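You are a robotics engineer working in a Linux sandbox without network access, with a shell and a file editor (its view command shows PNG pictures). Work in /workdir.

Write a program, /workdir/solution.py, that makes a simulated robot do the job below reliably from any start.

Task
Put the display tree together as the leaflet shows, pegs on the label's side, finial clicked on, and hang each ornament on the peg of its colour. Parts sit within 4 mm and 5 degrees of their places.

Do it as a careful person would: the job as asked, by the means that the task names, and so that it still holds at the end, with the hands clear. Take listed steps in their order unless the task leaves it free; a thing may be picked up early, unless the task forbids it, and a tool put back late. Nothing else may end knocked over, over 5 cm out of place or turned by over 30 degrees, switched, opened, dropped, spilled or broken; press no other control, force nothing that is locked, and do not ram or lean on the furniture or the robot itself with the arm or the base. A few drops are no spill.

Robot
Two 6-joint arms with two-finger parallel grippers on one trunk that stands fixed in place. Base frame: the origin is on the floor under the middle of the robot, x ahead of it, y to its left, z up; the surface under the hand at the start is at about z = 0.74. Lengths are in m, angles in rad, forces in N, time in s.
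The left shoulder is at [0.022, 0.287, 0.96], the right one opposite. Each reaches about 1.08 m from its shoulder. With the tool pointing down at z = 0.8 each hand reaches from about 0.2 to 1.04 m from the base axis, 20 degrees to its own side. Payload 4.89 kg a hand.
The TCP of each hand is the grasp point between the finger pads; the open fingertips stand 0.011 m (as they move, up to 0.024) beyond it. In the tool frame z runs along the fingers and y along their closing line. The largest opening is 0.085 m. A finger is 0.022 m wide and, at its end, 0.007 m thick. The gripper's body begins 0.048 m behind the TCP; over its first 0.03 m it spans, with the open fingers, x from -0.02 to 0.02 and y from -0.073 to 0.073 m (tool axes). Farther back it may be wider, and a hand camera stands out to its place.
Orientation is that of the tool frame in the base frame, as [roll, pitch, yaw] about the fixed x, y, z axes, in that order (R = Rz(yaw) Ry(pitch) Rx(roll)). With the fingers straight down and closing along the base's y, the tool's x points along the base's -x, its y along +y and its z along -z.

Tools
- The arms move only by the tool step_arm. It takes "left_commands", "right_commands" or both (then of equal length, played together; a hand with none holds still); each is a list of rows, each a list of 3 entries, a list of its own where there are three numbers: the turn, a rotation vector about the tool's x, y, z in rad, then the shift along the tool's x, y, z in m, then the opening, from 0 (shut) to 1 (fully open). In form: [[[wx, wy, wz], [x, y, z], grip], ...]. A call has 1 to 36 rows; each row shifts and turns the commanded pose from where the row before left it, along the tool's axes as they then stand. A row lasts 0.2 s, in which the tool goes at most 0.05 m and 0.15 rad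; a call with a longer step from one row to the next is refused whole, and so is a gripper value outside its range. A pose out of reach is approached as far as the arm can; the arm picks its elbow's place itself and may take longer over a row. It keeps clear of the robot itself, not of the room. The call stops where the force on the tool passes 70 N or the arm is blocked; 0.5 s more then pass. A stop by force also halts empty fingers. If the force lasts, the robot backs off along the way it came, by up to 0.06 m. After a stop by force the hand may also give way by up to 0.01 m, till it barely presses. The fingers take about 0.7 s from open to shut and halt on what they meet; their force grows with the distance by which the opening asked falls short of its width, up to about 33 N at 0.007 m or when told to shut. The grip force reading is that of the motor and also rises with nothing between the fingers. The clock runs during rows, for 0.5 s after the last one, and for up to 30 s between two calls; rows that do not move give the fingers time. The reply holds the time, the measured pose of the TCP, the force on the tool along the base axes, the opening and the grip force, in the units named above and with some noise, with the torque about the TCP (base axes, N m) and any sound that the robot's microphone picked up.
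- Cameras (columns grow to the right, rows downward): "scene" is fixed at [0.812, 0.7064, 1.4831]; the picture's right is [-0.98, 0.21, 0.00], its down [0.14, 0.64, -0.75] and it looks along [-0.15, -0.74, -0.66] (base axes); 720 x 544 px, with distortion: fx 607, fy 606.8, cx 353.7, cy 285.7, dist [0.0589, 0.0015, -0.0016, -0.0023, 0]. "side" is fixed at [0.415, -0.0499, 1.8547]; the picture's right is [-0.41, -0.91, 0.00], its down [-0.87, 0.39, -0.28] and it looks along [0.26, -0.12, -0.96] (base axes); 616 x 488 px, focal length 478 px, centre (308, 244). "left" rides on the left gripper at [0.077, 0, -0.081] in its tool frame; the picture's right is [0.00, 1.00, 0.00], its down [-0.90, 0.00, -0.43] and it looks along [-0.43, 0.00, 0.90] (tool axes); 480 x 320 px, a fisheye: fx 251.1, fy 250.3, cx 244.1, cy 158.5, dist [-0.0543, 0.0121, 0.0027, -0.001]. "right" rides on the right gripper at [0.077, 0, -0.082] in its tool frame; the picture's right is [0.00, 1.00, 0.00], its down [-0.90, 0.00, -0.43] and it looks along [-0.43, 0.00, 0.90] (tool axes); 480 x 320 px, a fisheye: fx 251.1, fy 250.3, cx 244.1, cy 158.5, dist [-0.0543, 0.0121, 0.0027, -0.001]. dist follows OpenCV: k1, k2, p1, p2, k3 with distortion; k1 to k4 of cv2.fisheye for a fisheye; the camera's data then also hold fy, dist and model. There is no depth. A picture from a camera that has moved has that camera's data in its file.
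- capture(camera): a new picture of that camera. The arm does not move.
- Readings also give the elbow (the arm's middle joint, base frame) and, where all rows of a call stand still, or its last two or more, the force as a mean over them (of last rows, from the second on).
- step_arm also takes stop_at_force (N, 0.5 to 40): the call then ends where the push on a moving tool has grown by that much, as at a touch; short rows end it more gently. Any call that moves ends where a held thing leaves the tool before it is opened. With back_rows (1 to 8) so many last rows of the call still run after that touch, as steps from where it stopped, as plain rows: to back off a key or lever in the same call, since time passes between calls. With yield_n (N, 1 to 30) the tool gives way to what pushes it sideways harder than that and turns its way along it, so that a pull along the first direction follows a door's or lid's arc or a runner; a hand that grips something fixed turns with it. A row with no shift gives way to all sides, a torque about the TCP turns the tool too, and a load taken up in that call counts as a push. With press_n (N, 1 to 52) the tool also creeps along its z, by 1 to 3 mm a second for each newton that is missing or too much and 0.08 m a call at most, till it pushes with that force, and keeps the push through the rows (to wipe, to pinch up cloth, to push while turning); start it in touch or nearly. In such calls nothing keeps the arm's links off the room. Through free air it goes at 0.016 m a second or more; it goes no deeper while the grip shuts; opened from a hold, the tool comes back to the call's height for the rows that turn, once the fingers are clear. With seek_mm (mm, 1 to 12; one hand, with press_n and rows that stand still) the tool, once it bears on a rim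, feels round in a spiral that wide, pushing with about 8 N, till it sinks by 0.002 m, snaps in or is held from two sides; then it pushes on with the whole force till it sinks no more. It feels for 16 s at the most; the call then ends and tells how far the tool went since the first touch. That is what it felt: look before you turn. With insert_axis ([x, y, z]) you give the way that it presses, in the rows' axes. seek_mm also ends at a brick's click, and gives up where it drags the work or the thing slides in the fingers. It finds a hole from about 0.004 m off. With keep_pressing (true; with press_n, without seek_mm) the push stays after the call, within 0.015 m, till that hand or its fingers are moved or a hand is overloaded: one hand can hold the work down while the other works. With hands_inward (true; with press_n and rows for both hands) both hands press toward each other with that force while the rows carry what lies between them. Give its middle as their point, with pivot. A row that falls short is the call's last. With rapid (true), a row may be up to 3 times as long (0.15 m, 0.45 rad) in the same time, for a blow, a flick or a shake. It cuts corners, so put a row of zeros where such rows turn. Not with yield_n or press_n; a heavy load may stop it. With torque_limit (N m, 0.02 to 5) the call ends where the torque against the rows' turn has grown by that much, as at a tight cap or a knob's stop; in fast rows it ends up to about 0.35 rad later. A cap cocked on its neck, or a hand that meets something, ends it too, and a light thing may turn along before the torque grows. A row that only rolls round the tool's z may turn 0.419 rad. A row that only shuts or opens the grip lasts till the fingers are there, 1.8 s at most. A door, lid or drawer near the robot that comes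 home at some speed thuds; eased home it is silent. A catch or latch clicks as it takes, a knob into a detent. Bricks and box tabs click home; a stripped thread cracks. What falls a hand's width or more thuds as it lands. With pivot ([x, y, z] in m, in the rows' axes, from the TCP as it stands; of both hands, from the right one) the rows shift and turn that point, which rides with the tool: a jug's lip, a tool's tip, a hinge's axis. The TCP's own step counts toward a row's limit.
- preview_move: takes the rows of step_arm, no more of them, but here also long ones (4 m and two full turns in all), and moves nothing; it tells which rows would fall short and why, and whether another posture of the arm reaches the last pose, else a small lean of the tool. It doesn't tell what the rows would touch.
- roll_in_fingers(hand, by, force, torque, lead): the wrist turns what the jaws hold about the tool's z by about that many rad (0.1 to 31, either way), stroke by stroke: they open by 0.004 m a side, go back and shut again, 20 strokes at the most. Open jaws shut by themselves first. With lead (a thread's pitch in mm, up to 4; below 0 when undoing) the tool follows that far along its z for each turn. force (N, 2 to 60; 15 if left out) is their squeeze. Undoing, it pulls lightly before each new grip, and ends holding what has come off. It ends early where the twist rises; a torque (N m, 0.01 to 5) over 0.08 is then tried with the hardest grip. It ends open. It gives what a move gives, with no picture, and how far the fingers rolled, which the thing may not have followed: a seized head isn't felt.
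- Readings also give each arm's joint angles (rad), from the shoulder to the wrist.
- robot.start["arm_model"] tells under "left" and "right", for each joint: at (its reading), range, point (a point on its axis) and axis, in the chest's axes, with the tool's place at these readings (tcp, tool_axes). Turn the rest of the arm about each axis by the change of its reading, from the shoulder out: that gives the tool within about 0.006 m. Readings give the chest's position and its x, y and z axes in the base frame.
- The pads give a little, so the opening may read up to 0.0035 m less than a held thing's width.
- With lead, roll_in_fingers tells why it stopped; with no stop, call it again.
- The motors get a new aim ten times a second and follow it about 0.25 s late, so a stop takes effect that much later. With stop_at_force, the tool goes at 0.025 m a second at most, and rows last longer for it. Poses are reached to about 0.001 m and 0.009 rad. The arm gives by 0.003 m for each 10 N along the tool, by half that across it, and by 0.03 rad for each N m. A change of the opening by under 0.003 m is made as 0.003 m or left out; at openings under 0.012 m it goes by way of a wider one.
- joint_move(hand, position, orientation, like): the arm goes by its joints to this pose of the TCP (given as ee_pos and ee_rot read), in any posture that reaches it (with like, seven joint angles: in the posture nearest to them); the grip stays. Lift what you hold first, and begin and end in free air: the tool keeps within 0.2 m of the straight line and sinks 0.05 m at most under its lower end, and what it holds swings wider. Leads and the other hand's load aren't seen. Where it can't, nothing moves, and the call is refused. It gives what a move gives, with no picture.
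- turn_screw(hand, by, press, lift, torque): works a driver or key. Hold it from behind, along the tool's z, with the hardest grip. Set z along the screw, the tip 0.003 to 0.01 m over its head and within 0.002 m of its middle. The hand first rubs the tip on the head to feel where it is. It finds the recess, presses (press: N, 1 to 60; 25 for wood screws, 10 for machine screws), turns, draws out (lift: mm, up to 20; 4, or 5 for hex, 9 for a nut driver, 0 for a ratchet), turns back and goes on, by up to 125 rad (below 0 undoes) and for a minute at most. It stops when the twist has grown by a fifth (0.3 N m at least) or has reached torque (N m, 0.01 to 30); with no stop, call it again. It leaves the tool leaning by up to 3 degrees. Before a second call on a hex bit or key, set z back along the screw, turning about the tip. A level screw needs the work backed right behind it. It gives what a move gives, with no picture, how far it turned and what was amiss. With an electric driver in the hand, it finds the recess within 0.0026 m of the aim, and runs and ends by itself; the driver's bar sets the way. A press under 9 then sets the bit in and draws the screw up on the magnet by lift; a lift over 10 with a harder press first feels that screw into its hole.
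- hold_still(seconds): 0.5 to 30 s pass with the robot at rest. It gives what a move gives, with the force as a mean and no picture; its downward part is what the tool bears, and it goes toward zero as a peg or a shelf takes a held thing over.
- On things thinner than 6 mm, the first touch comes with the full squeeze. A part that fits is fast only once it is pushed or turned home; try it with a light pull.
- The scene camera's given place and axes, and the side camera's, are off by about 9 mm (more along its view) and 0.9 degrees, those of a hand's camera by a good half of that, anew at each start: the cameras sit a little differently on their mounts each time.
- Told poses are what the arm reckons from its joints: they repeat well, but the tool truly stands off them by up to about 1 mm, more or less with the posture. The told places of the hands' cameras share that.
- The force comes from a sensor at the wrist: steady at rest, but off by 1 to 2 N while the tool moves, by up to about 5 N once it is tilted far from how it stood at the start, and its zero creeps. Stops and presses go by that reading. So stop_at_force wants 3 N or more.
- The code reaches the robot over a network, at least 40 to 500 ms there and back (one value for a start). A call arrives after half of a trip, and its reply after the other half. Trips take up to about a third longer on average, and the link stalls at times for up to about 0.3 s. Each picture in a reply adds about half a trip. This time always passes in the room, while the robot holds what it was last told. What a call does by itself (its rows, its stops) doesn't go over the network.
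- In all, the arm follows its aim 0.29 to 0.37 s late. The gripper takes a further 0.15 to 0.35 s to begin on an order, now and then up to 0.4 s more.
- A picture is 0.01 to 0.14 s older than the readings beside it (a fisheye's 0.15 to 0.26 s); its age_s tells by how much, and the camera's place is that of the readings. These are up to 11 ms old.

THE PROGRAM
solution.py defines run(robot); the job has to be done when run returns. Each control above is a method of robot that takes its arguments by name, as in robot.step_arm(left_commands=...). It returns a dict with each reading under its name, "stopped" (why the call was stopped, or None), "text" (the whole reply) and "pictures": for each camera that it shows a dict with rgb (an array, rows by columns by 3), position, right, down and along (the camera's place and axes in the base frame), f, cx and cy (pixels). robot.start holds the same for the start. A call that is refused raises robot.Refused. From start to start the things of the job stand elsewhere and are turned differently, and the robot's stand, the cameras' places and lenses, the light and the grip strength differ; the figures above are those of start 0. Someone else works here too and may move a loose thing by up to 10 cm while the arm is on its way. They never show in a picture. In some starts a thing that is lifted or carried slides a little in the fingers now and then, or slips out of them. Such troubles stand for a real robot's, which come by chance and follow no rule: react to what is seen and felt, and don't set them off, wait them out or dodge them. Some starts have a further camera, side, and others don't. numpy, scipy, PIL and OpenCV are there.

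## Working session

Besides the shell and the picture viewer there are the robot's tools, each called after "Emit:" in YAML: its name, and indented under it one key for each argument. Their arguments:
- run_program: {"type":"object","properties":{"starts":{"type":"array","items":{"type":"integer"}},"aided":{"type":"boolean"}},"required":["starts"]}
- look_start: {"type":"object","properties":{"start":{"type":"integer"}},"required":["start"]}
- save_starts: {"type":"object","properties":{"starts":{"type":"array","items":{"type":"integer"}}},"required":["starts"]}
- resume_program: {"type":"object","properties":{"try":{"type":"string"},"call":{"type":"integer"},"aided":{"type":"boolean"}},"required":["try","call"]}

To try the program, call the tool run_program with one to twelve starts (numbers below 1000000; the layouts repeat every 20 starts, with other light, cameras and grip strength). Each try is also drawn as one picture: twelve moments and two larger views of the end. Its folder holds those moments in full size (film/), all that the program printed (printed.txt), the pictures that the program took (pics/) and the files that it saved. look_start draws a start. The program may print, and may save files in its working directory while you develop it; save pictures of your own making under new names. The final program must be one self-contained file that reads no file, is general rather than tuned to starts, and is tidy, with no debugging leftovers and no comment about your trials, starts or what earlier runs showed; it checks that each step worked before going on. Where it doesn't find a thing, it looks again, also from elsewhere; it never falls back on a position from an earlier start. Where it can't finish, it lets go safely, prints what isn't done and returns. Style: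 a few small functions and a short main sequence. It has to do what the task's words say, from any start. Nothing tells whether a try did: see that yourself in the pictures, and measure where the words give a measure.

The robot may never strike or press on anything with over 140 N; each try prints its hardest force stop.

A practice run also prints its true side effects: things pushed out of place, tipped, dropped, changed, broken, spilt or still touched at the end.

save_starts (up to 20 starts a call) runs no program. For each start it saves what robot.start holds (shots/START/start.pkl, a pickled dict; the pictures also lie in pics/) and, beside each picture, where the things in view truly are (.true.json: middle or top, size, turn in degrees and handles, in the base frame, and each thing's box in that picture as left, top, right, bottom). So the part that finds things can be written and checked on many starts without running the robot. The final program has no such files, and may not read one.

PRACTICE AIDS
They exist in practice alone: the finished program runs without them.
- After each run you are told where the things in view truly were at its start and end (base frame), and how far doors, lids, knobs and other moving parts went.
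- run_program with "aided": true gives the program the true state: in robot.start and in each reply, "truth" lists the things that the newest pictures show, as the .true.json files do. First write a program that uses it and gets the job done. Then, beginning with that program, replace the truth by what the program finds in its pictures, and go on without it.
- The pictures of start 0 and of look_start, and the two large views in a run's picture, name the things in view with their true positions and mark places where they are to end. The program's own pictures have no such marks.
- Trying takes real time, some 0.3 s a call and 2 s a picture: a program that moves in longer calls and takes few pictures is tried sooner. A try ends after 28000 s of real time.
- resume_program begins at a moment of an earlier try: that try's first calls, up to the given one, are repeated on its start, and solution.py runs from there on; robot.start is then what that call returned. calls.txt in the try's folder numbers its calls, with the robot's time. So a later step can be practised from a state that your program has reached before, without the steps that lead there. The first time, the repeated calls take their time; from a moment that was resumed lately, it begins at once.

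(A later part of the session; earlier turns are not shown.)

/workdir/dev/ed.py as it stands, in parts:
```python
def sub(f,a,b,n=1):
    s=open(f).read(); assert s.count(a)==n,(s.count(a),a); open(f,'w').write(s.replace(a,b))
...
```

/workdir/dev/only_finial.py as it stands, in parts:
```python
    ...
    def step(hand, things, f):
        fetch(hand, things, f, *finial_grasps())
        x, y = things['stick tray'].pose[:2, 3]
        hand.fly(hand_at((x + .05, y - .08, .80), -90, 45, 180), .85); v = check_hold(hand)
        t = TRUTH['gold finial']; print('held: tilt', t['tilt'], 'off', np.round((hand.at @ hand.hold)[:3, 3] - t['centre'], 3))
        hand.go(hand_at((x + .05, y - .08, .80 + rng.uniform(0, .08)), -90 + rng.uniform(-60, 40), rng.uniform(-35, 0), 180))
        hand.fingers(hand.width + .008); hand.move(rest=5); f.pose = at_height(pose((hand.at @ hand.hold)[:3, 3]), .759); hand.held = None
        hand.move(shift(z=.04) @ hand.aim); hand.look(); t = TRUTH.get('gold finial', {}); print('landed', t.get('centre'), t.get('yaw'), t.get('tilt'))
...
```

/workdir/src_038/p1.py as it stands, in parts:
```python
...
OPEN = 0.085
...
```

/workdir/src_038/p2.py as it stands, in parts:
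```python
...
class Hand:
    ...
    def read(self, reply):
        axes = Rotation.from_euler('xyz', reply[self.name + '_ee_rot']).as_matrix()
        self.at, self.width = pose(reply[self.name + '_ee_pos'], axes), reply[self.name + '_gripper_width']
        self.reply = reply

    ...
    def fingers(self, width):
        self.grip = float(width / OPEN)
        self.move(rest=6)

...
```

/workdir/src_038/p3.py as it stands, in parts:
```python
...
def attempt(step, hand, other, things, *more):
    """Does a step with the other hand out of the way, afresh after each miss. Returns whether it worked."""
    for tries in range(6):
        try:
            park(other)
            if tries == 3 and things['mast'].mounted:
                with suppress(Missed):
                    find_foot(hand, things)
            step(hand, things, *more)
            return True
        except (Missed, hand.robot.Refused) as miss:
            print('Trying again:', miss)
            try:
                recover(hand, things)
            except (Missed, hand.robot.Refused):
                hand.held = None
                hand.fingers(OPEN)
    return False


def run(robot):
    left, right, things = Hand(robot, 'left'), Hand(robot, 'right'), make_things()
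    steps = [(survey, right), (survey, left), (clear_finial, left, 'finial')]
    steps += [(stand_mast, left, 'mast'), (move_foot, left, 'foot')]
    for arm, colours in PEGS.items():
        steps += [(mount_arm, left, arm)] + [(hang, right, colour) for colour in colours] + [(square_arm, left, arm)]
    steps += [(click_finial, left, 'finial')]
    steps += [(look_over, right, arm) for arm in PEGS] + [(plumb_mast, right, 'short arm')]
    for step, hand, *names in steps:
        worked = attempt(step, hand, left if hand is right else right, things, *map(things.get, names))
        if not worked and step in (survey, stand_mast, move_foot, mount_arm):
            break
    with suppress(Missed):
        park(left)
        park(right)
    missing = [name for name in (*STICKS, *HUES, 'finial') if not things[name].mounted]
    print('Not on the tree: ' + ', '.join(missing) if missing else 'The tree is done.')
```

Emit:
run_program:
  starts: [146,147,148,149,150,151,152,153,154,155,156,157]
  aided: true

```text
start 146: the program ran to its end; ended at 1017 s after 356 calls; force stops 0; side effects: none; picture: runs/039_start146/film.png
truly, at the start (base frame, m): tree foot middle [0.915, -0.1, 0.755], turned -90.0 degrees; stepped mast middle [0.85, 0.204, 0.755], turned -90.0 degrees; red ornament middle [0.722, -0.424, 0.749], turned -87.0 degrees; orange ornament middle [0.844, -0.41, 0.749], turned 101.0 degrees; yellow ornament middle [0.718, -0.344, 0.749], turned -83.0 degrees; green ornament middle [0.909, -0.279, 0.744], turned -32.0 degrees; long peg arm middle [0.766, 0.175, 0.753], turned -90.0 degrees; blue ornament middle [0.714, -0.265, 0.749], turned -88.0 degrees; purple ornament middle [0.726, -0.504, 0.749], turned -83.0 degrees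; pink ornament middle [0.819, -0.504, 0.749], turned 65.0 degrees; short peg arm middle [0.692, 0.175, 0.753], turned -90.0 degrees; gold finial middle [0.811, -0.189, 0.756], turned 65.0 degrees; stick tray middle [0.77, 0.175, 0.744], turned -90.0 degrees; yellow fabric paint middle [0.76, 0.4, 0.779], turned -60.0 degrees; ornament tray middle [0.772, -0.382, 0.744], turned -87.0 degrees
truly, at the end (base frame, m): tree foot middle [0.771, -0.08, 0.755], turned -1.0 degrees; stepped mast middle [0.771, -0.081, 0.86], turned -91.0 degrees; red ornament middle [0.641, -0.106, 0.834], turned 7.0 degrees; orange ornament middle [0.727, -0.108, 0.834], turned -1.0 degrees; yellow ornament middle [0.813, -0.109, 0.834], turned 0.0 degrees; green ornament middle [0.899, -0.111, 0.834], turned -1.0 degrees; long peg arm middle [0.77, -0.097, 0.861], turned -2.0 degrees; blue ornament middle [0.684, -0.109, 0.923], turned -11.0 degrees; purple ornament middle [0.77, -0.109, 0.923], turned 2.0 degrees; pink ornament middle [0.856, -0.111, 0.923], turned -4.0 degrees; short peg arm middle [0.77, -0.096, 0.951], turned -1.0 degrees; gold finial middle [0.771, -0.081, 0.975], turned 64.0 degrees
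The tree is done.

start 147: the program ran to its end; ended at 995 s after 349 calls; force stops 0; side effects: none; picture: runs/039_start147/film.png
truly, at the start (base frame, m): tree foot middle [0.817, -0.075, 0.755], turned 0.0 degrees; stepped mast middle [0.7, 0.204, 0.755], turned -90.0 degrees; red ornament middle [0.555, -0.438, 0.749], turned -88.0 degrees; orange ornament middle [0.766, -0.26, 0.744], turned -106.0 degrees; yellow ornament middle [0.552, -0.358, 0.749], turned -84.0 degrees; green ornament middle [0.766, -0.384, 0.744], turned -45.0 degrees; long peg arm middle [0.616, 0.175, 0.753], turned -90.0 degrees; blue ornament middle [0.549, -0.278, 0.749], turned -89.0 degrees; purple ornament middle [0.558, -0.517, 0.749], turned -84.0 degrees; pink ornament middle [0.66, -0.359, 0.749], turned -4.0 degrees; short peg arm middle [0.542, 0.175, 0.753], turned -90.0 degrees; gold finial middle [0.667, -0.03, 0.756], turned 120.0 degrees; stick tray middle [0.62, 0.175, 0.744], turned -90.0 degrees; ornament tray middle [0.606, -0.396, 0.744], turned -88.0 degrees; yellow fabric paint middle [0.61, 0.4, 0.779], turned -60.0 degrees; pink fabric paint middle [0.61, 0.465, 0.779], turned -75.0 degrees
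truly, at the end (base frame, m): tree foot middle [0.66, -0.079, 0.755], turned 0.0 degrees; stepped mast middle [0.66, -0.079, 0.86], turned -180.0 degrees; red ornament middle [0.531, -0.105, 0.834], turned 10.0 degrees; orange ornament middle [0.617, -0.106, 0.834], turned 10.0 degrees; yellow ornament middle [0.703, -0.107, 0.834], turned 8.0 degrees; green ornament middle [0.789, -0.107, 0.834], turned 0.0 degrees; long peg arm middle [0.66, -0.094, 0.861], turned 0.0 degrees; blue ornament middle [0.573, -0.109, 0.923], turned -11.0 degrees; purple ornament middle [0.66, -0.107, 0.923], turned 3.0 degrees; pink ornament middle [0.746, -0.106, 0.923], turned 7.0 degrees; short peg arm middle [0.66, -0.095, 0.951], turned 0.0 degrees; gold finial middle [0.66, -0.079, 0.975], turned 104.0 degrees; fabric paint caddy middle [0.525, 0.47, 0.753], turned -90.0 degrees; yellow fabric paint middle [0.61, 0.4, 0.779], turned -60.0 degrees; pink fabric paint middle [0.61, 0.465, 0.779], turned -75.0 degrees; orange fabric paint middle [0.61, 0.53, 0.779], turned -90.0 degrees
Trying again: the pink is no longer there
The tree is done.

start 148: the program ran to its end; ended at 868 s after 322 calls; force stops 0; side effects: none; picture: runs/039_start148/film.png
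truly, at the start (base frame, m): tree foot middle [0.784, -0.123, 0.755], turned 2.0 degrees; stepped mast middle [0.668, 0.167, 0.755], turned -90.0 degrees; red ornament middle [0.56, -0.43, 0.749], turned -96.0 degrees; orange ornament middle [0.642, -0.467, 0.749], turned 91.0 degrees; yellow ornament middle [0.568, -0.35, 0.749], turned -92.0 degrees; green ornament middle [0.668, -0.321, 0.749], turned -98.0 degrees; long peg arm middle [0.585, 0.139, 0.753], turned -90.0 degrees; blue ornament middle [0.576, -0.271, 0.749], turned -97.0 degrees; purple ornament middle [0.552, -0.509, 0.749], turned -92.0 degrees; pink ornament middle [0.744, -0.47, 0.748], turned 114.0 degrees; short peg arm middle [0.511, 0.14, 0.753], turned -90.0 degrees; gold finial middle [0.668, 0.009, 0.761], turned 90.0 degrees; stick tray middle [0.588, 0.139, 0.744], turned -90.0 degrees; ornament tray middle [0.616, -0.395, 0.744], turned -96.0 degrees; yellow fabric paint middle [0.61, 0.4, 0.779], turned -60.0 degrees
truly, at the end (base frame, m): tree foot middle [0.784, -0.123, 0.755], turned 2.0 degrees; stepped mast middle [0.784, -0.123, 0.86], turned -178.0 degrees; red ornament middle [0.656, -0.157, 0.833], turned 13.0 degrees; orange ornament middle [0.742, -0.152, 0.833], turned 5.0 degrees; yellow ornament middle [0.828, -0.15, 0.833], turned 4.0 degrees; green ornament middle [0.914, -0.145, 0.833], turned 5.0 degrees; long peg arm middle [0.784, -0.139, 0.861], turned 2.0 degrees; blue ornament middle [0.699, -0.155, 0.923], turned 0.0 degrees; purple ornament middle [0.785, -0.154, 0.923], turned -3.0 degrees; pink ornament middle [0.871, -0.147, 0.923], turned 4.0 degrees; short peg arm middle [0.784, -0.139, 0.951], turned 2.0 degrees; gold finial middle [0.784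, -0.123, 0.975], turned 90.0 degrees; fabric paint caddy middle [0.525, 0.47, 0.753], turned -90.0 degrees; yellow fabric paint middle [0.61, 0.4, 0.779], turned -60.0 degrees; pink fabric paint middle [0.61, 0.465, 0.779], turned -75.0 degrees; orange fabric paint middle [0.61, 0.53, 0.779], turned -90.0 degrees
Trying again: stopped in row 29 (right hand): the held thing left the tool; the commanded pose is now the measured one
The tree is done.

start 149: the program ran to its end; ended at 1020 s after 369 calls; force stops 0; side effects: none; picture: runs/039_start149/film.png
truly, at the start (base frame, m): tree foot middle [0.764, -0.154, 0.755], turned -90.0 degrees; stepped mast middle [0.68, 0.147, 0.755], turned -88.0 degrees; red ornament middle [0.565, -0.476, 0.749], turned -87.0 degrees; orange ornament middle [0.685, -0.426, 0.749], turned -106.0 degrees; yellow ornament middle [0.56, -0.395, 0.749], turned -83.0 degrees; green ornament middle [0.655, -0.351, 0.749], turned -89.0 degrees; long peg arm middle [0.598, 0.116, 0.753], turned -88.0 degrees; blue ornament middle [0.556, -0.316, 0.749], turned -88.0 degrees; purple ornament middle [0.57, -0.555, 0.749], turned -83.0 degrees; pink ornament middle [0.701, -0.528, 0.749], turned -149.0 degrees; short peg arm middle [0.524, 0.113, 0.753], turned -88.0 degrees; gold finial middle [0.767, -0.02, 0.756], turned -70.0 degrees; stick tray middle [0.601, 0.116, 0.744], turned -88.0 degrees; ornament tray middle [0.615, -0.433, 0.744], turned -87.0 degrees; yellow fabric paint middle [0.61, 0.35, 0.779], turned -60.0 degrees
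truly, at the end (base frame, m): tree foot middle [0.676, -0.138, 0.755], turned 0.0 degrees; stepped mast middle [0.676, -0.139, 0.86], turned -180.0 degrees; red ornament middle [0.547, -0.168, 0.833], turned 7.0 degrees; orange ornament middle [0.633, -0.167, 0.834], turned 1.0 degrees; yellow ornament middle [0.719, -0.166, 0.834], turned 1.0 degrees; green ornament middle [0.805, -0.165, 0.834], turned 0.0 degrees; long peg arm middle [0.676, -0.155, 0.861], turned 0.0 degrees; blue ornament middle [0.59, -0.169, 0.923], turned -8.0 degrees; purple ornament middle [0.676, -0.166, 0.923], turned 1.0 degrees; pink ornament middle [0.762, -0.165, 0.923], turned 2.0 degrees; short peg arm middle [0.676, -0.154, 0.951], turned 0.0 degrees; gold finial middle [0.676, -0.139, 0.975], turned -69.0 degrees; fabric paint caddy middle [0.525, 0.42, 0.753], turned -90.0 degrees; pink fabric paint middle [0.61, 0.415, 0.779], turned -75.0 degrees; orange fabric paint middle [0.61, 0.48, 0.779], turned -90.0 degrees; yellow fabric paint middle [0.61, 0.35, 0.779], turned -60.0 degrees
The tree is done.

start 150: the program ran to its end; ended at 919 s after 363 calls; force stops 0; side effects: none; picture: runs/039_start150/film.png
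truly, at the start (base frame, m): tree foot middle [0.823, -0.149, 0.755], turned -89.0 degrees; stepped mast middle [0.717, 0.149, 0.755], turned -89.0 degrees; red ornament middle [0.569, -0.474, 0.749], turned -90.0 degrees; orange ornament middle [0.671, -0.372, 0.749], turned -127.0 degrees; yellow ornament middle [0.569, -0.394, 0.749], turned -86.0 degrees; green ornament middle [0.797, -0.496, 0.744], turned 149.0 degrees; long peg arm middle [0.635, 0.119, 0.753], turned -89.0 degrees; blue ornament middle [0.57, -0.315, 0.749], turned -91.0 degrees; purple ornament middle [0.569, -0.554, 0.749], turned -87.0 degrees; pink ornament middle [0.652, -0.528, 0.749], turned -2.0 degrees; short peg arm middle [0.561, 0.117, 0.753], turned -89.0 degrees; gold finial middle [0.825, -0.011, 0.756], turned -38.0 degrees; ornament tray middle [0.622, -0.435, 0.744], turned -90.0 degrees; stick tray middle [0.638, 0.119, 0.744], turned -89.0 degrees; yellow fabric paint middle [0.66, 0.35, 0.779], turned -60.0 degrees; pink fabric paint middle [0.66, 0.415, 0.779], turned -75.0 degrees
truly, at the end (base frame, m): tree foot middle [0.758, -0.131, 0.755], turned 1.0 degrees; stepped mast middle [0.758, -0.131, 0.86], turned -179.0 degrees; red ornament middle [0.629, -0.161, 0.834], turned -4.0 degrees; orange ornament middle [0.716, -0.159, 0.834], turned 2.0 degrees; yellow ornament middle [0.801, -0.158, 0.834], turned -3.0 degrees; green ornament middle [0.887, -0.157, 0.833], turned 2.0 degrees; long peg arm middle [0.758, -0.147, 0.861], turned 1.0 degrees; blue ornament middle [0.672, -0.16, 0.923], turned -2.0 degrees; purple ornament middle [0.758, -0.157, 0.923], turned 2.0 degrees; pink ornament middle [0.844, -0.157, 0.923], turned 2.0 degrees; short peg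 arm middle [0.758, -0.147, 0.951], turned 1.0 degrees; gold finial middle [0.758, -0.131, 0.975], turned -38.0 degrees; fabric paint caddy middle [0.575, 0.42, 0.753], turned -90.0 degrees
Trying again: the green is no longer there
The tree is done.

start 151: the program ran to its end; ended at 818 s after 326 calls; force stops 0; side effects: none; picture: runs/039_start151/film.png
truly, at the start (base frame, m): tree foot middle [0.788, -0.038, 0.755], turned 3.0 degrees; stepped mast middle [0.732, 0.239, 0.755], turned -89.0 degrees; red ornament middle [0.624, -0.388, 0.749], turned -75.0 degrees; orange ornament middle [0.704, -0.313, 0.749], turned -167.0 degrees; yellow ornament middle [0.603, -0.31, 0.749], turned -71.0 degrees; green ornament middle [0.721, -0.207, 0.75], turned -58.0 degrees; long peg arm middle [0.649, 0.209, 0.753], turned -89.0 degrees; blue ornament middle [0.583, -0.234, 0.749], turned -76.0 degrees; purple ornament middle [0.645, -0.465, 0.749], turned -71.0 degrees; pink ornament middle [0.739, -0.449, 0.749], turned -62.0 degrees; short peg arm middle [0.575, 0.208, 0.753], turned -89.0 degrees; gold finial middle [0.723, 0.066, 0.761], turned -17.0 degrees; stick tray middle [0.652, 0.209, 0.744], turned -89.0 degrees; ornament tray middle [0.665, -0.336, 0.744], turned -75.0 degrees; yellow fabric paint middle [0.66, 0.45, 0.779], turned -60.0 degrees; pink fabric paint middle [0.66, 0.515, 0.779], turned -75.0 degrees
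truly, at the end (base frame, m): tree foot middle [0.733, -0.044, 0.755], turned 3.0 degrees; stepped mast middle [0.733, -0.045, 0.86], turned -177.0 degrees; red ornament middle [0.606, -0.079, 0.833], turned 14.0 degrees; orange ornament middle [0.692, -0.074, 0.834], turned 12.0 degrees; yellow ornament middle [0.777, -0.069, 0.834], turned 3.0 degrees; green ornament middle [0.863, -0.063, 0.834], turned 11.0 degrees; long peg arm middle [0.734, -0.061, 0.861], turned 3.0 degrees; blue ornament middle [0.649, -0.076, 0.923], turned 5.0 degrees; purple ornament middle [0.735, -0.073, 0.923], turned 3.0 degrees; pink ornament middle [0.821, -0.067, 0.923], turned 5.0 degrees; short peg arm middle [0.734, -0.061, 0.951], turned 3.0 degrees; gold finial middle [0.733, -0.045, 0.975], turned -17.0 degrees; fabric paint caddy middle [0.575, 0.52, 0.753], turned -90.0 degrees
The tree is done.

start 152: the program ran to its end; ended at 976 s after 371 calls; force stops 0; side effects: none; picture: runs/039_start152/film.png
truly, at the start (base frame, m): tree foot middle [0.733, -0.077, 0.755], turned 179.0 degrees; stepped mast middle [0.661, 0.232, 0.755], turned -94.0 degrees; red ornament middle [0.492, -0.382, 0.749], turned -96.0 degrees; orange ornament middle [0.593, -0.352, 0.749], turned -99.0 degrees; yellow ornament middle [0.5, -0.301, 0.749], turned -92.0 degrees; green ornament middle [0.618, -0.253, 0.749], turned 143.0 degrees; long peg arm middle [0.576, 0.209, 0.753], turned -93.0 degrees; blue ornament middle [0.508, -0.223, 0.749], turned -97.0 degrees; purple ornament middle [0.485, -0.461, 0.749], turned -92.0 degrees; pink ornament middle [0.709, -0.406, 0.744], turned -163.0 degrees; short peg arm middle [0.502, 0.213, 0.753], turned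 -93.0 degrees; gold finial middle [0.716, -0.186, 0.756], turned -90.0 degrees; ornament tray middle [0.548, -0.347, 0.744], turned -96.0 degrees; stick tray middle [0.58, 0.209, 0.744], turned -93.0 degrees
truly, at the end (base frame, m): tree foot middle [0.65, -0.045, 0.755], turned -2.0 degrees; stepped mast middle [0.65, -0.045, 0.86], turned -92.0 degrees; red ornament middle [0.52, -0.067, 0.833], turned 8.0 degrees; orange ornament middle [0.606, -0.071, 0.834], turned -2.0 degrees; yellow ornament middle [0.692, -0.074, 0.834], turned -1.0 degrees; green ornament middle [0.778, -0.077, 0.834], turned -2.0 degrees; long peg arm middle [0.649, -0.061, 0.861], turned -2.0 degrees; blue ornament middle [0.563, -0.069, 0.923], turned -3.0 degrees; purple ornament middle [0.649, -0.071, 0.923], turned -1.0 degrees; pink ornament middle [0.735, -0.075, 0.923], turned 10.0 degrees; short peg arm middle [0.649, -0.061, 0.951], turned -2.0 degrees; gold finial middle [0.65, -0.045, 0.975], turned -90.0 degrees; yellow fabric paint middle [0.56, 0.45, 0.779], turned -60.0 degrees; fabric paint caddy middle [0.475, 0.52, 0.753], turned -90.0 degrees; pink fabric paint middle [0.56, 0.515, 0.779], turned -75.0 degrees; ornament tray middle [0.548, -0.347, 0.744], turned -96.0 degrees
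Trying again: the yellow is no longer there
The tree is done.

start 153: the program ran to its end; ended at 918 s after 361 calls; force stops 0; side effects: none; picture: runs/039_start153/film.png
truly, at the start (base frame, m): tree foot middle [0.823, -0.094, 0.755], turned -8.0 degrees; stepped mast middle [0.785, 0.199, 0.755], turned -88.0 degrees; red ornament middle [0.67, -0.449, 0.749], turned -90.0 degrees; orange ornament middle [0.782, -0.412, 0.749], turned 14.0 degrees; yellow ornament middle [0.67, -0.369, 0.749], turned -86.0 degrees; green ornament middle [0.808, -0.316, 0.75], turned -123.0 degrees; long peg arm middle [0.703, 0.167, 0.753], turned -87.0 degrees; blue ornament middle [0.67, -0.29, 0.749], turned -91.0 degrees; purple ornament middle [0.67, -0.529, 0.749], turned -86.0 degrees; pink ornament middle [0.791, -0.502, 0.749], turned -99.0 degrees; short peg arm middle [0.629, 0.163, 0.753], turned -87.0 degrees; gold finial middle [0.859, 0.015, 0.756], turned 89.0 degrees; ornament tray middle [0.722, -0.409, 0.744], turned -90.0 degrees; stick tray middle [0.707, 0.167, 0.744], turned -87.0 degrees; yellow fabric paint middle [0.71, 0.4, 0.779], turned -60.0 degrees
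truly, at the end (base frame, m): tree foot middle [0.715, -0.087, 0.755], turned 3.0 degrees; stepped mast middle [0.715, -0.088, 0.86], turned -177.0 degrees; red ornament middle [0.588, -0.122, 0.834], turned 1.0 degrees; orange ornament middle [0.674, -0.117, 0.834], turned 4.0 degrees; yellow ornament middle [0.76, -0.113, 0.834], turned -4.0 degrees; green ornament middle [0.846, -0.108, 0.834], turned 5.0 degrees; long peg arm middle [0.717, -0.103, 0.861], turned 3.0 degrees; blue ornament middle [0.631, -0.121, 0.924], turned -7.0 degrees; purple ornament middle [0.717, -0.116, 0.923], turned 9.0 degrees; pink ornament middle [0.803, -0.111, 0.923], turned 3.0 degrees; short peg arm middle [0.716, -0.104, 0.951], turned 3.0 degrees; gold finial middle [0.715, -0.088, 0.975], turned -2.0 degrees
The tree is done.

start 154: the program ran to its end; ended at 1049 s after 421 calls; force stops 0; side effects: none; picture: runs/039_start154/film.png
truly, at the start (base frame, m): tree foot middle [0.735, -0.054, 0.755], turned 178.0 degrees; stepped mast middle [0.7, 0.254, 0.755], turned -90.0 degrees; red ornament middle [0.563, -0.365, 0.749], turned -90.0 degrees; orange ornament middle [0.667, -0.459, 0.75], turned -151.0 degrees; yellow ornament middle [0.563, -0.284, 0.749], turned -86.0 degrees; green ornament middle [0.688, -0.198, 0.75], turned -79.0 degrees; long peg arm middle [0.616, 0.225, 0.753], turned -90.0 degrees; blue ornament middle [0.563, -0.205, 0.749], turned -91.0 degrees; purple ornament middle [0.563, -0.444, 0.749], turned -86.0 degrees; pink ornament middle [0.758, -0.31, 0.744], turned 1.0 degrees; short peg arm middle [0.542, 0.225, 0.753], turned -90.0 degrees; gold finial middle [0.772, 0.067, 0.756], turned 133.0 degrees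; stick tray middle [0.62, 0.225, 0.744], turned -90.0 degrees; ornament tray middle [0.615, -0.325, 0.744], turned -90.0 degrees; yellow fabric paint middle [0.61, 0.45, 0.779], turned -60.0 degrees
truly, at the end (base frame, m): tree foot middle [0.68, -0.03, 0.755], turned 5.0 degrees; stepped mast middle [0.68, -0.03, 0.86], turned -85.0 degrees; red ornament middle [0.554, -0.071, 0.833], turned 22.0 degrees; orange ornament middle [0.639, -0.061, 0.833], turned 3.0 degrees; yellow ornament middle [0.725, -0.055, 0.833], turned 3.0 degrees; green ornament middle [0.811, -0.047, 0.833], turned 4.0 degrees; long peg arm middle [0.681, -0.046, 0.861], turned 5.0 degrees; blue ornament middle [0.597, -0.065, 0.923], turned 8.0 degrees; purple ornament middle [0.682, -0.057, 0.923], turned 6.0 degrees; pink ornament middle [0.768, -0.049, 0.923], turned 6.0 degrees; short peg arm middle [0.681, -0.046, 0.951], turned 5.0 degrees; gold finial middle [0.68, -0.03, 0.975], turned 134.0 degrees; fabric paint caddy middle [0.525, 0.52, 0.753], turned -90.0 degrees; yellow fabric paint middle [0.61, 0.45, 0.779], turned -60.0 degrees; pink fabric paint middle [0.61, 0.515, 0.779], turned -75.0 degrees
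The tree is done.

start 155: the program ran to its end; ended at 892 s after 359 calls; force stops 0; side effects: none; picture: runs/039_start155/film.png
truly, at the start (base frame, m): tree foot middle [0.824, -0.05, 0.755], turned -90.0 degrees; stepped mast middle [0.75, 0.254, 0.755], turned -90.0 degrees; red ornament middle [0.582, -0.382, 0.749], turned -95.0 degrees; orange ornament middle [0.704, -0.355, 0.749], turned 126.0 degrees; yellow ornament middle [0.59, -0.302, 0.749], turned -91.0 degrees; green ornament middle [0.699, -0.249, 0.749], turned -139.0 degrees; long peg arm middle [0.666, 0.225, 0.753], turned -90.0 degrees; blue ornament middle [0.597, -0.223, 0.749], turned -96.0 degrees; purple ornament middle [0.575, -0.461, 0.749], turned -92.0 degrees; pink ornament middle [0.7, -0.455, 0.749], turned 75.0 degrees; short peg arm middle [0.592, 0.225, 0.753], turned -90.0 degrees; gold finial middle [0.725, 0.047, 0.756], turned 9.0 degrees; ornament tray middle [0.638, -0.347, 0.744], turned -95.0 degrees; stick tray middle [0.67, 0.225, 0.744], turned -90.0 degrees
truly, at the end (base frame, m): tree foot middle [0.762, -0.029, 0.755], turned 0.0 degrees; stepped mast middle [0.762, -0.03, 0.86], turned -180.0 degrees; red ornament middle [0.633, -0.057, 0.834], turned 8.0 degrees; orange ornament middle [0.719, -0.056, 0.834], turned 0.0 degrees; yellow ornament middle [0.805, -0.056, 0.834], turned 0.0 degrees; green ornament middle [0.891, -0.057, 0.834], turned 0.0 degrees; long peg arm middle [0.762, -0.045, 0.861], turned 0.0 degrees; blue ornament middle [0.676, -0.058, 0.923], turned 6.0 degrees; purple ornament middle [0.762, -0.058, 0.923], turned 8.0 degrees; pink ornament middle [0.848, -0.056, 0.923], turned 2.0 degrees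; short peg arm middle [0.762, -0.045, 0.951], turned 0.0 degrees; gold finial middle [0.762, -0.03, 0.975], turned 9.0 degrees; fabric paint caddy middle [0.575, 0.52, 0.753], turned -90.0 degrees
Trying again: the purple is no longer there
The tree is done.

start 156: the program ran to its end; ended at 1002 s after 347 calls; force stops 0; side effects: none; picture: runs/039_start156/film.png
truly, at the start (base frame, m): tree foot middle [0.936, -0.048, 0.755], turned -30.0 degrees; stepped mast middle [0.85, 0.253, 0.755], turned -90.0 degrees; red ornament middle [0.693, -0.378, 0.749], turned -93.0 degrees; orange ornament middle [0.792, -0.343, 0.749], turned -96.0 degrees; yellow ornament middle [0.697, -0.297, 0.749], turned -89.0 degrees; green ornament middle [0.82, -0.244, 0.749], turned 46.0 degrees; long peg arm middle [0.767, 0.225, 0.753], turned -90.0 degrees; blue ornament middle [0.701, -0.218, 0.749], turned -94.0 degrees; purple ornament middle [0.689, -0.457, 0.749], turned -89.0 degrees; pink ornament middle [0.777, -0.46, 0.749], turned -81.0 degrees; short peg arm middle [0.693, 0.225, 0.753], turned -90.0 degrees; gold finial middle [0.85, 0.095, 0.761], turned 90.0 degrees; ornament tray middle [0.747, -0.34, 0.744], turned -93.0 degrees; stick tray middle [0.77, 0.225, 0.744], turned -90.0 degrees
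truly, at the end (base frame, m): tree foot middle [0.769, -0.032, 0.755], turned 1.0 degrees; stepped mast middle [0.769, -0.032, 0.86], turned -179.0 degrees; red ornament middle [0.641, -0.061, 0.834], turned 10.0 degrees; orange ornament middle [0.727, -0.061, 0.834], turned 5.0 degrees; yellow ornament middle [0.813, -0.059, 0.834], turned 2.0 degrees; green ornament middle [0.899, -0.058, 0.833], turned -1.0 degrees; long peg arm middle [0.77, -0.048, 0.861], turned 1.0 degrees; blue ornament middle [0.683, -0.061, 0.923], turned -11.0 degrees; purple ornament middle [0.769, -0.059, 0.923], turned 4.0 degrees; pink ornament middle [0.855, -0.058, 0.923], turned 8.0 degrees; short peg arm middle [0.769, -0.048, 0.951], turned 1.0 degrees; gold finial middle [0.769, -0.032, 0.975], turned 90.0 degrees
Trying again: stopped in row 10 (right hand): the held thing left the tool; the commanded pose is now the measured one
The tree is done.

start 157: the program ran to its end; ended at 989 s after 355 calls; force stops 0; side effects: none; picture: runs/039_start157/film.png
truly, at the start (base frame, m): tree foot middle [0.765, -0.048, 0.755], turned -88.0 degrees; stepped mast middle [0.7, 0.253, 0.755], turned -90.0 degrees; red ornament middle [0.541, -0.381, 0.749], turned -84.0 degrees; orange ornament middle [0.64, -0.35, 0.749], turned 37.0 degrees; yellow ornament middle [0.533, -0.301, 0.749], turned -80.0 degrees; green ornament middle [0.768, -0.3, 0.744], turned -97.0 degrees; long peg arm middle [0.617, 0.225, 0.753], turned -90.0 degrees; blue ornament middle [0.524, -0.222, 0.749], turned -85.0 degrees; purple ornament middle [0.55, -0.46, 0.749], turned -80.0 degrees; pink ornament middle [0.632, -0.46, 0.749], turned 164.0 degrees; short peg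 arm middle [0.543, 0.225, 0.753], turned -90.0 degrees; gold finial middle [0.7, 0.095, 0.761], turned 90.0 degrees; stick tray middle [0.62, 0.225, 0.744], turned -90.0 degrees; ornament tray middle [0.589, -0.336, 0.744], turned -84.0 degrees; yellow fabric paint middle [0.61, 0.45, 0.779], turned -60.0 degrees; pink fabric paint middle [0.61, 0.515, 0.779], turned -75.0 degrees
truly, at the end (base frame, m): tree foot middle [0.66, -0.028, 0.755], turned 2.0 degrees; stepped mast middle [0.66, -0.029, 0.86], turned -178.0 degrees; red ornament middle [0.532, -0.061, 0.834], turned 9.0 degrees; orange ornament middle [0.618, -0.059, 0.834], turned 6.0 degrees; yellow ornament middle [0.704, -0.055, 0.834], turned 7.0 degrees; green ornament middle [0.79, -0.053, 0.833], turned -3.0 degrees; long peg arm middle [0.661, -0.044, 0.861], turned 2.0 degrees; blue ornament middle [0.574, -0.059, 0.923], turned -7.0 degrees; purple ornament middle [0.661, -0.055, 0.923], turned 4.0 degrees; pink ornament middle [0.747, -0.053, 0.923], turned 4.0 degrees; short peg arm middle [0.66, -0.044, 0.951], turned 2.0 degrees; gold finial middle [0.66, -0.029, 0.975], turned 90.0 degrees; fabric paint caddy middle [0.525, 0.52, 0.753], turned -90.0 degrees; yellow fabric paint middle [0.61, 0.45, 0.779], turned -60.0 degrees; pink fabric paint middle [0.61, 0.515, 0.779], turned -75.0 degrees; ornament tray middle [0.589, -0.336, 0.744], turned -84.0 degrees
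The tree is done.
```

```bash
cd /workdir && python3 dev/verdict.py 039
```

```text
039_start146 OK  mast 1.0mm y0 t0 | long 1.7mm y-1 t0 | short 0.9mm y0 t2 | finial 1.0mm y0 t0 [28, 28, 28, 28, 29, 29, 30] thuds 0 slips 0
039_start147 OK  mast 0.0mm y0 t0 | long 0.5mm y0 t0 | short 0.5mm y0 t2 | finial 0.0mm y0 t0 [27, 27, 26, 25, 26, 27, 30] thuds 0 slips 0
039_start148 OK  mast 0.0mm y0 t0 | long 0.7mm y0 t3 | short 0.7mm y0 t2 | finial 0.0mm y0 t0 [26, 28, 27, 29, 27, 31, 29] thuds 0 slips 2
039_start149 OK  mast 1.0mm y0 t0 | long 1.5mm y0 t0 | short 0.5mm y0 t2 | finial 1.0mm y0 t0 [26, 27, 28, 30, 26, 27, 31] thuds 0 slips 0
039_start150 OK  mast 0.0mm y0 t0 | long 0.6mm y0 t0 | short 0.6mm y0 t2 | finial 0.0mm y0 t0 [28, 27, 27, 27, 27, 25, 27] thuds 0 slips 0
039_start151 OK  mast 1.0mm y0 t0 | long 1.5mm y0 t0 | short 1.5mm y0 t2 | finial 1.0mm y0 t0 [25, 27, 27, 28, 27, 29, 27] thuds 0 slips 0
039_start152 OK  mast 0.0mm y0 t0 | long 0.7mm y0 t0 | short 0.7mm y0 t2 | finial 0.0mm y0 t0 [27, 27, 27, 26, 27, 26, 27] thuds 0 slips 0
039_start153 OK  mast 1.0mm y0 t0 | long 1.3mm y0 t0 | short 1.5mm y0 t1 | finial 1.0mm y0 t0 [27, 28, 27, 28, 28, 29, 29] thuds 0 slips 0
039_start154 OK  mast 0.0mm y0 t0 | long 0.7mm y0 t2 | short 0.7mm y0 t2 | finial 0.0mm y0 t0 [28, 28, 27, 29, 26, 27, 27] thuds 0 slips 0
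039_start155 OK  mast 1.0mm y0 t0 | long 0.5mm y0 t0 | short 0.5mm y0 t2 | finial 1.0mm y0 t0 [28, 27, 27, 28, 27, 29, 29] thuds 0 slips 0
039_start156 OK  mast 0.0mm y0 t0 | long 0.9mm y0 t0 | short 0.6mm y0 t2 | finial 0.0mm y0 t0 [28, 27, 28, 26, 27, 26, 27] thuds 0 slips 2
039_start157 OK  mast 1.0mm y0 t0 | long 0.7mm y0 t0 | short 0.7mm y0 t2 | finial 1.0mm y0 t0 [29, 28, 29, 28, 28, 27, 27] thuds 0 slips 0
```

```bash
cd /workdir && python3 - <<'E'
exec(open('dev/ed.py').read())
sub(p3,'''                hand.fingers(OPEN)
    return False
''','''                hand.fingers(OPEN)
    print('Not done:', step.__name__.replace('_', ' '), *['(%s)' % thing.name for thing in more])
    return False
''')
sub(p3,"else 'The tree is done.')","else 'All parts are on the tree.')")
E
awk 'length>120{print FILENAME": "FNR}' src/*.py; ./build.sh src/p1.py src/p2.py src/p3.py; python3 -m pyflakes solution.py 2>&1 | head; rm -rf src_040; cp -r src src_040; cp solution.py dev/solution_040.py
cat > dev/judge.py <<'E'
"""Judges a pasted list of end lines: name middle, yaw."""
import re,sys,numpy as np
W=lambda a:(a+180)%360-180
for line in sys.stdin:
    if 'tree foot' not in line: continue
    t={m[0].strip():(np.array(eval(m[1])),float(m[2])) for m in re.findall(r'([a-z ]+) middle (\[[^\]]*\]), turned (-?[\d.]+)',line)}
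    print(t)
E
ls runs/037_start145
```

```text
1316 solution.py
python3.13: No module named pyflakes
calls.txt
film
film.png
pics
printed.txt
solution.py
```

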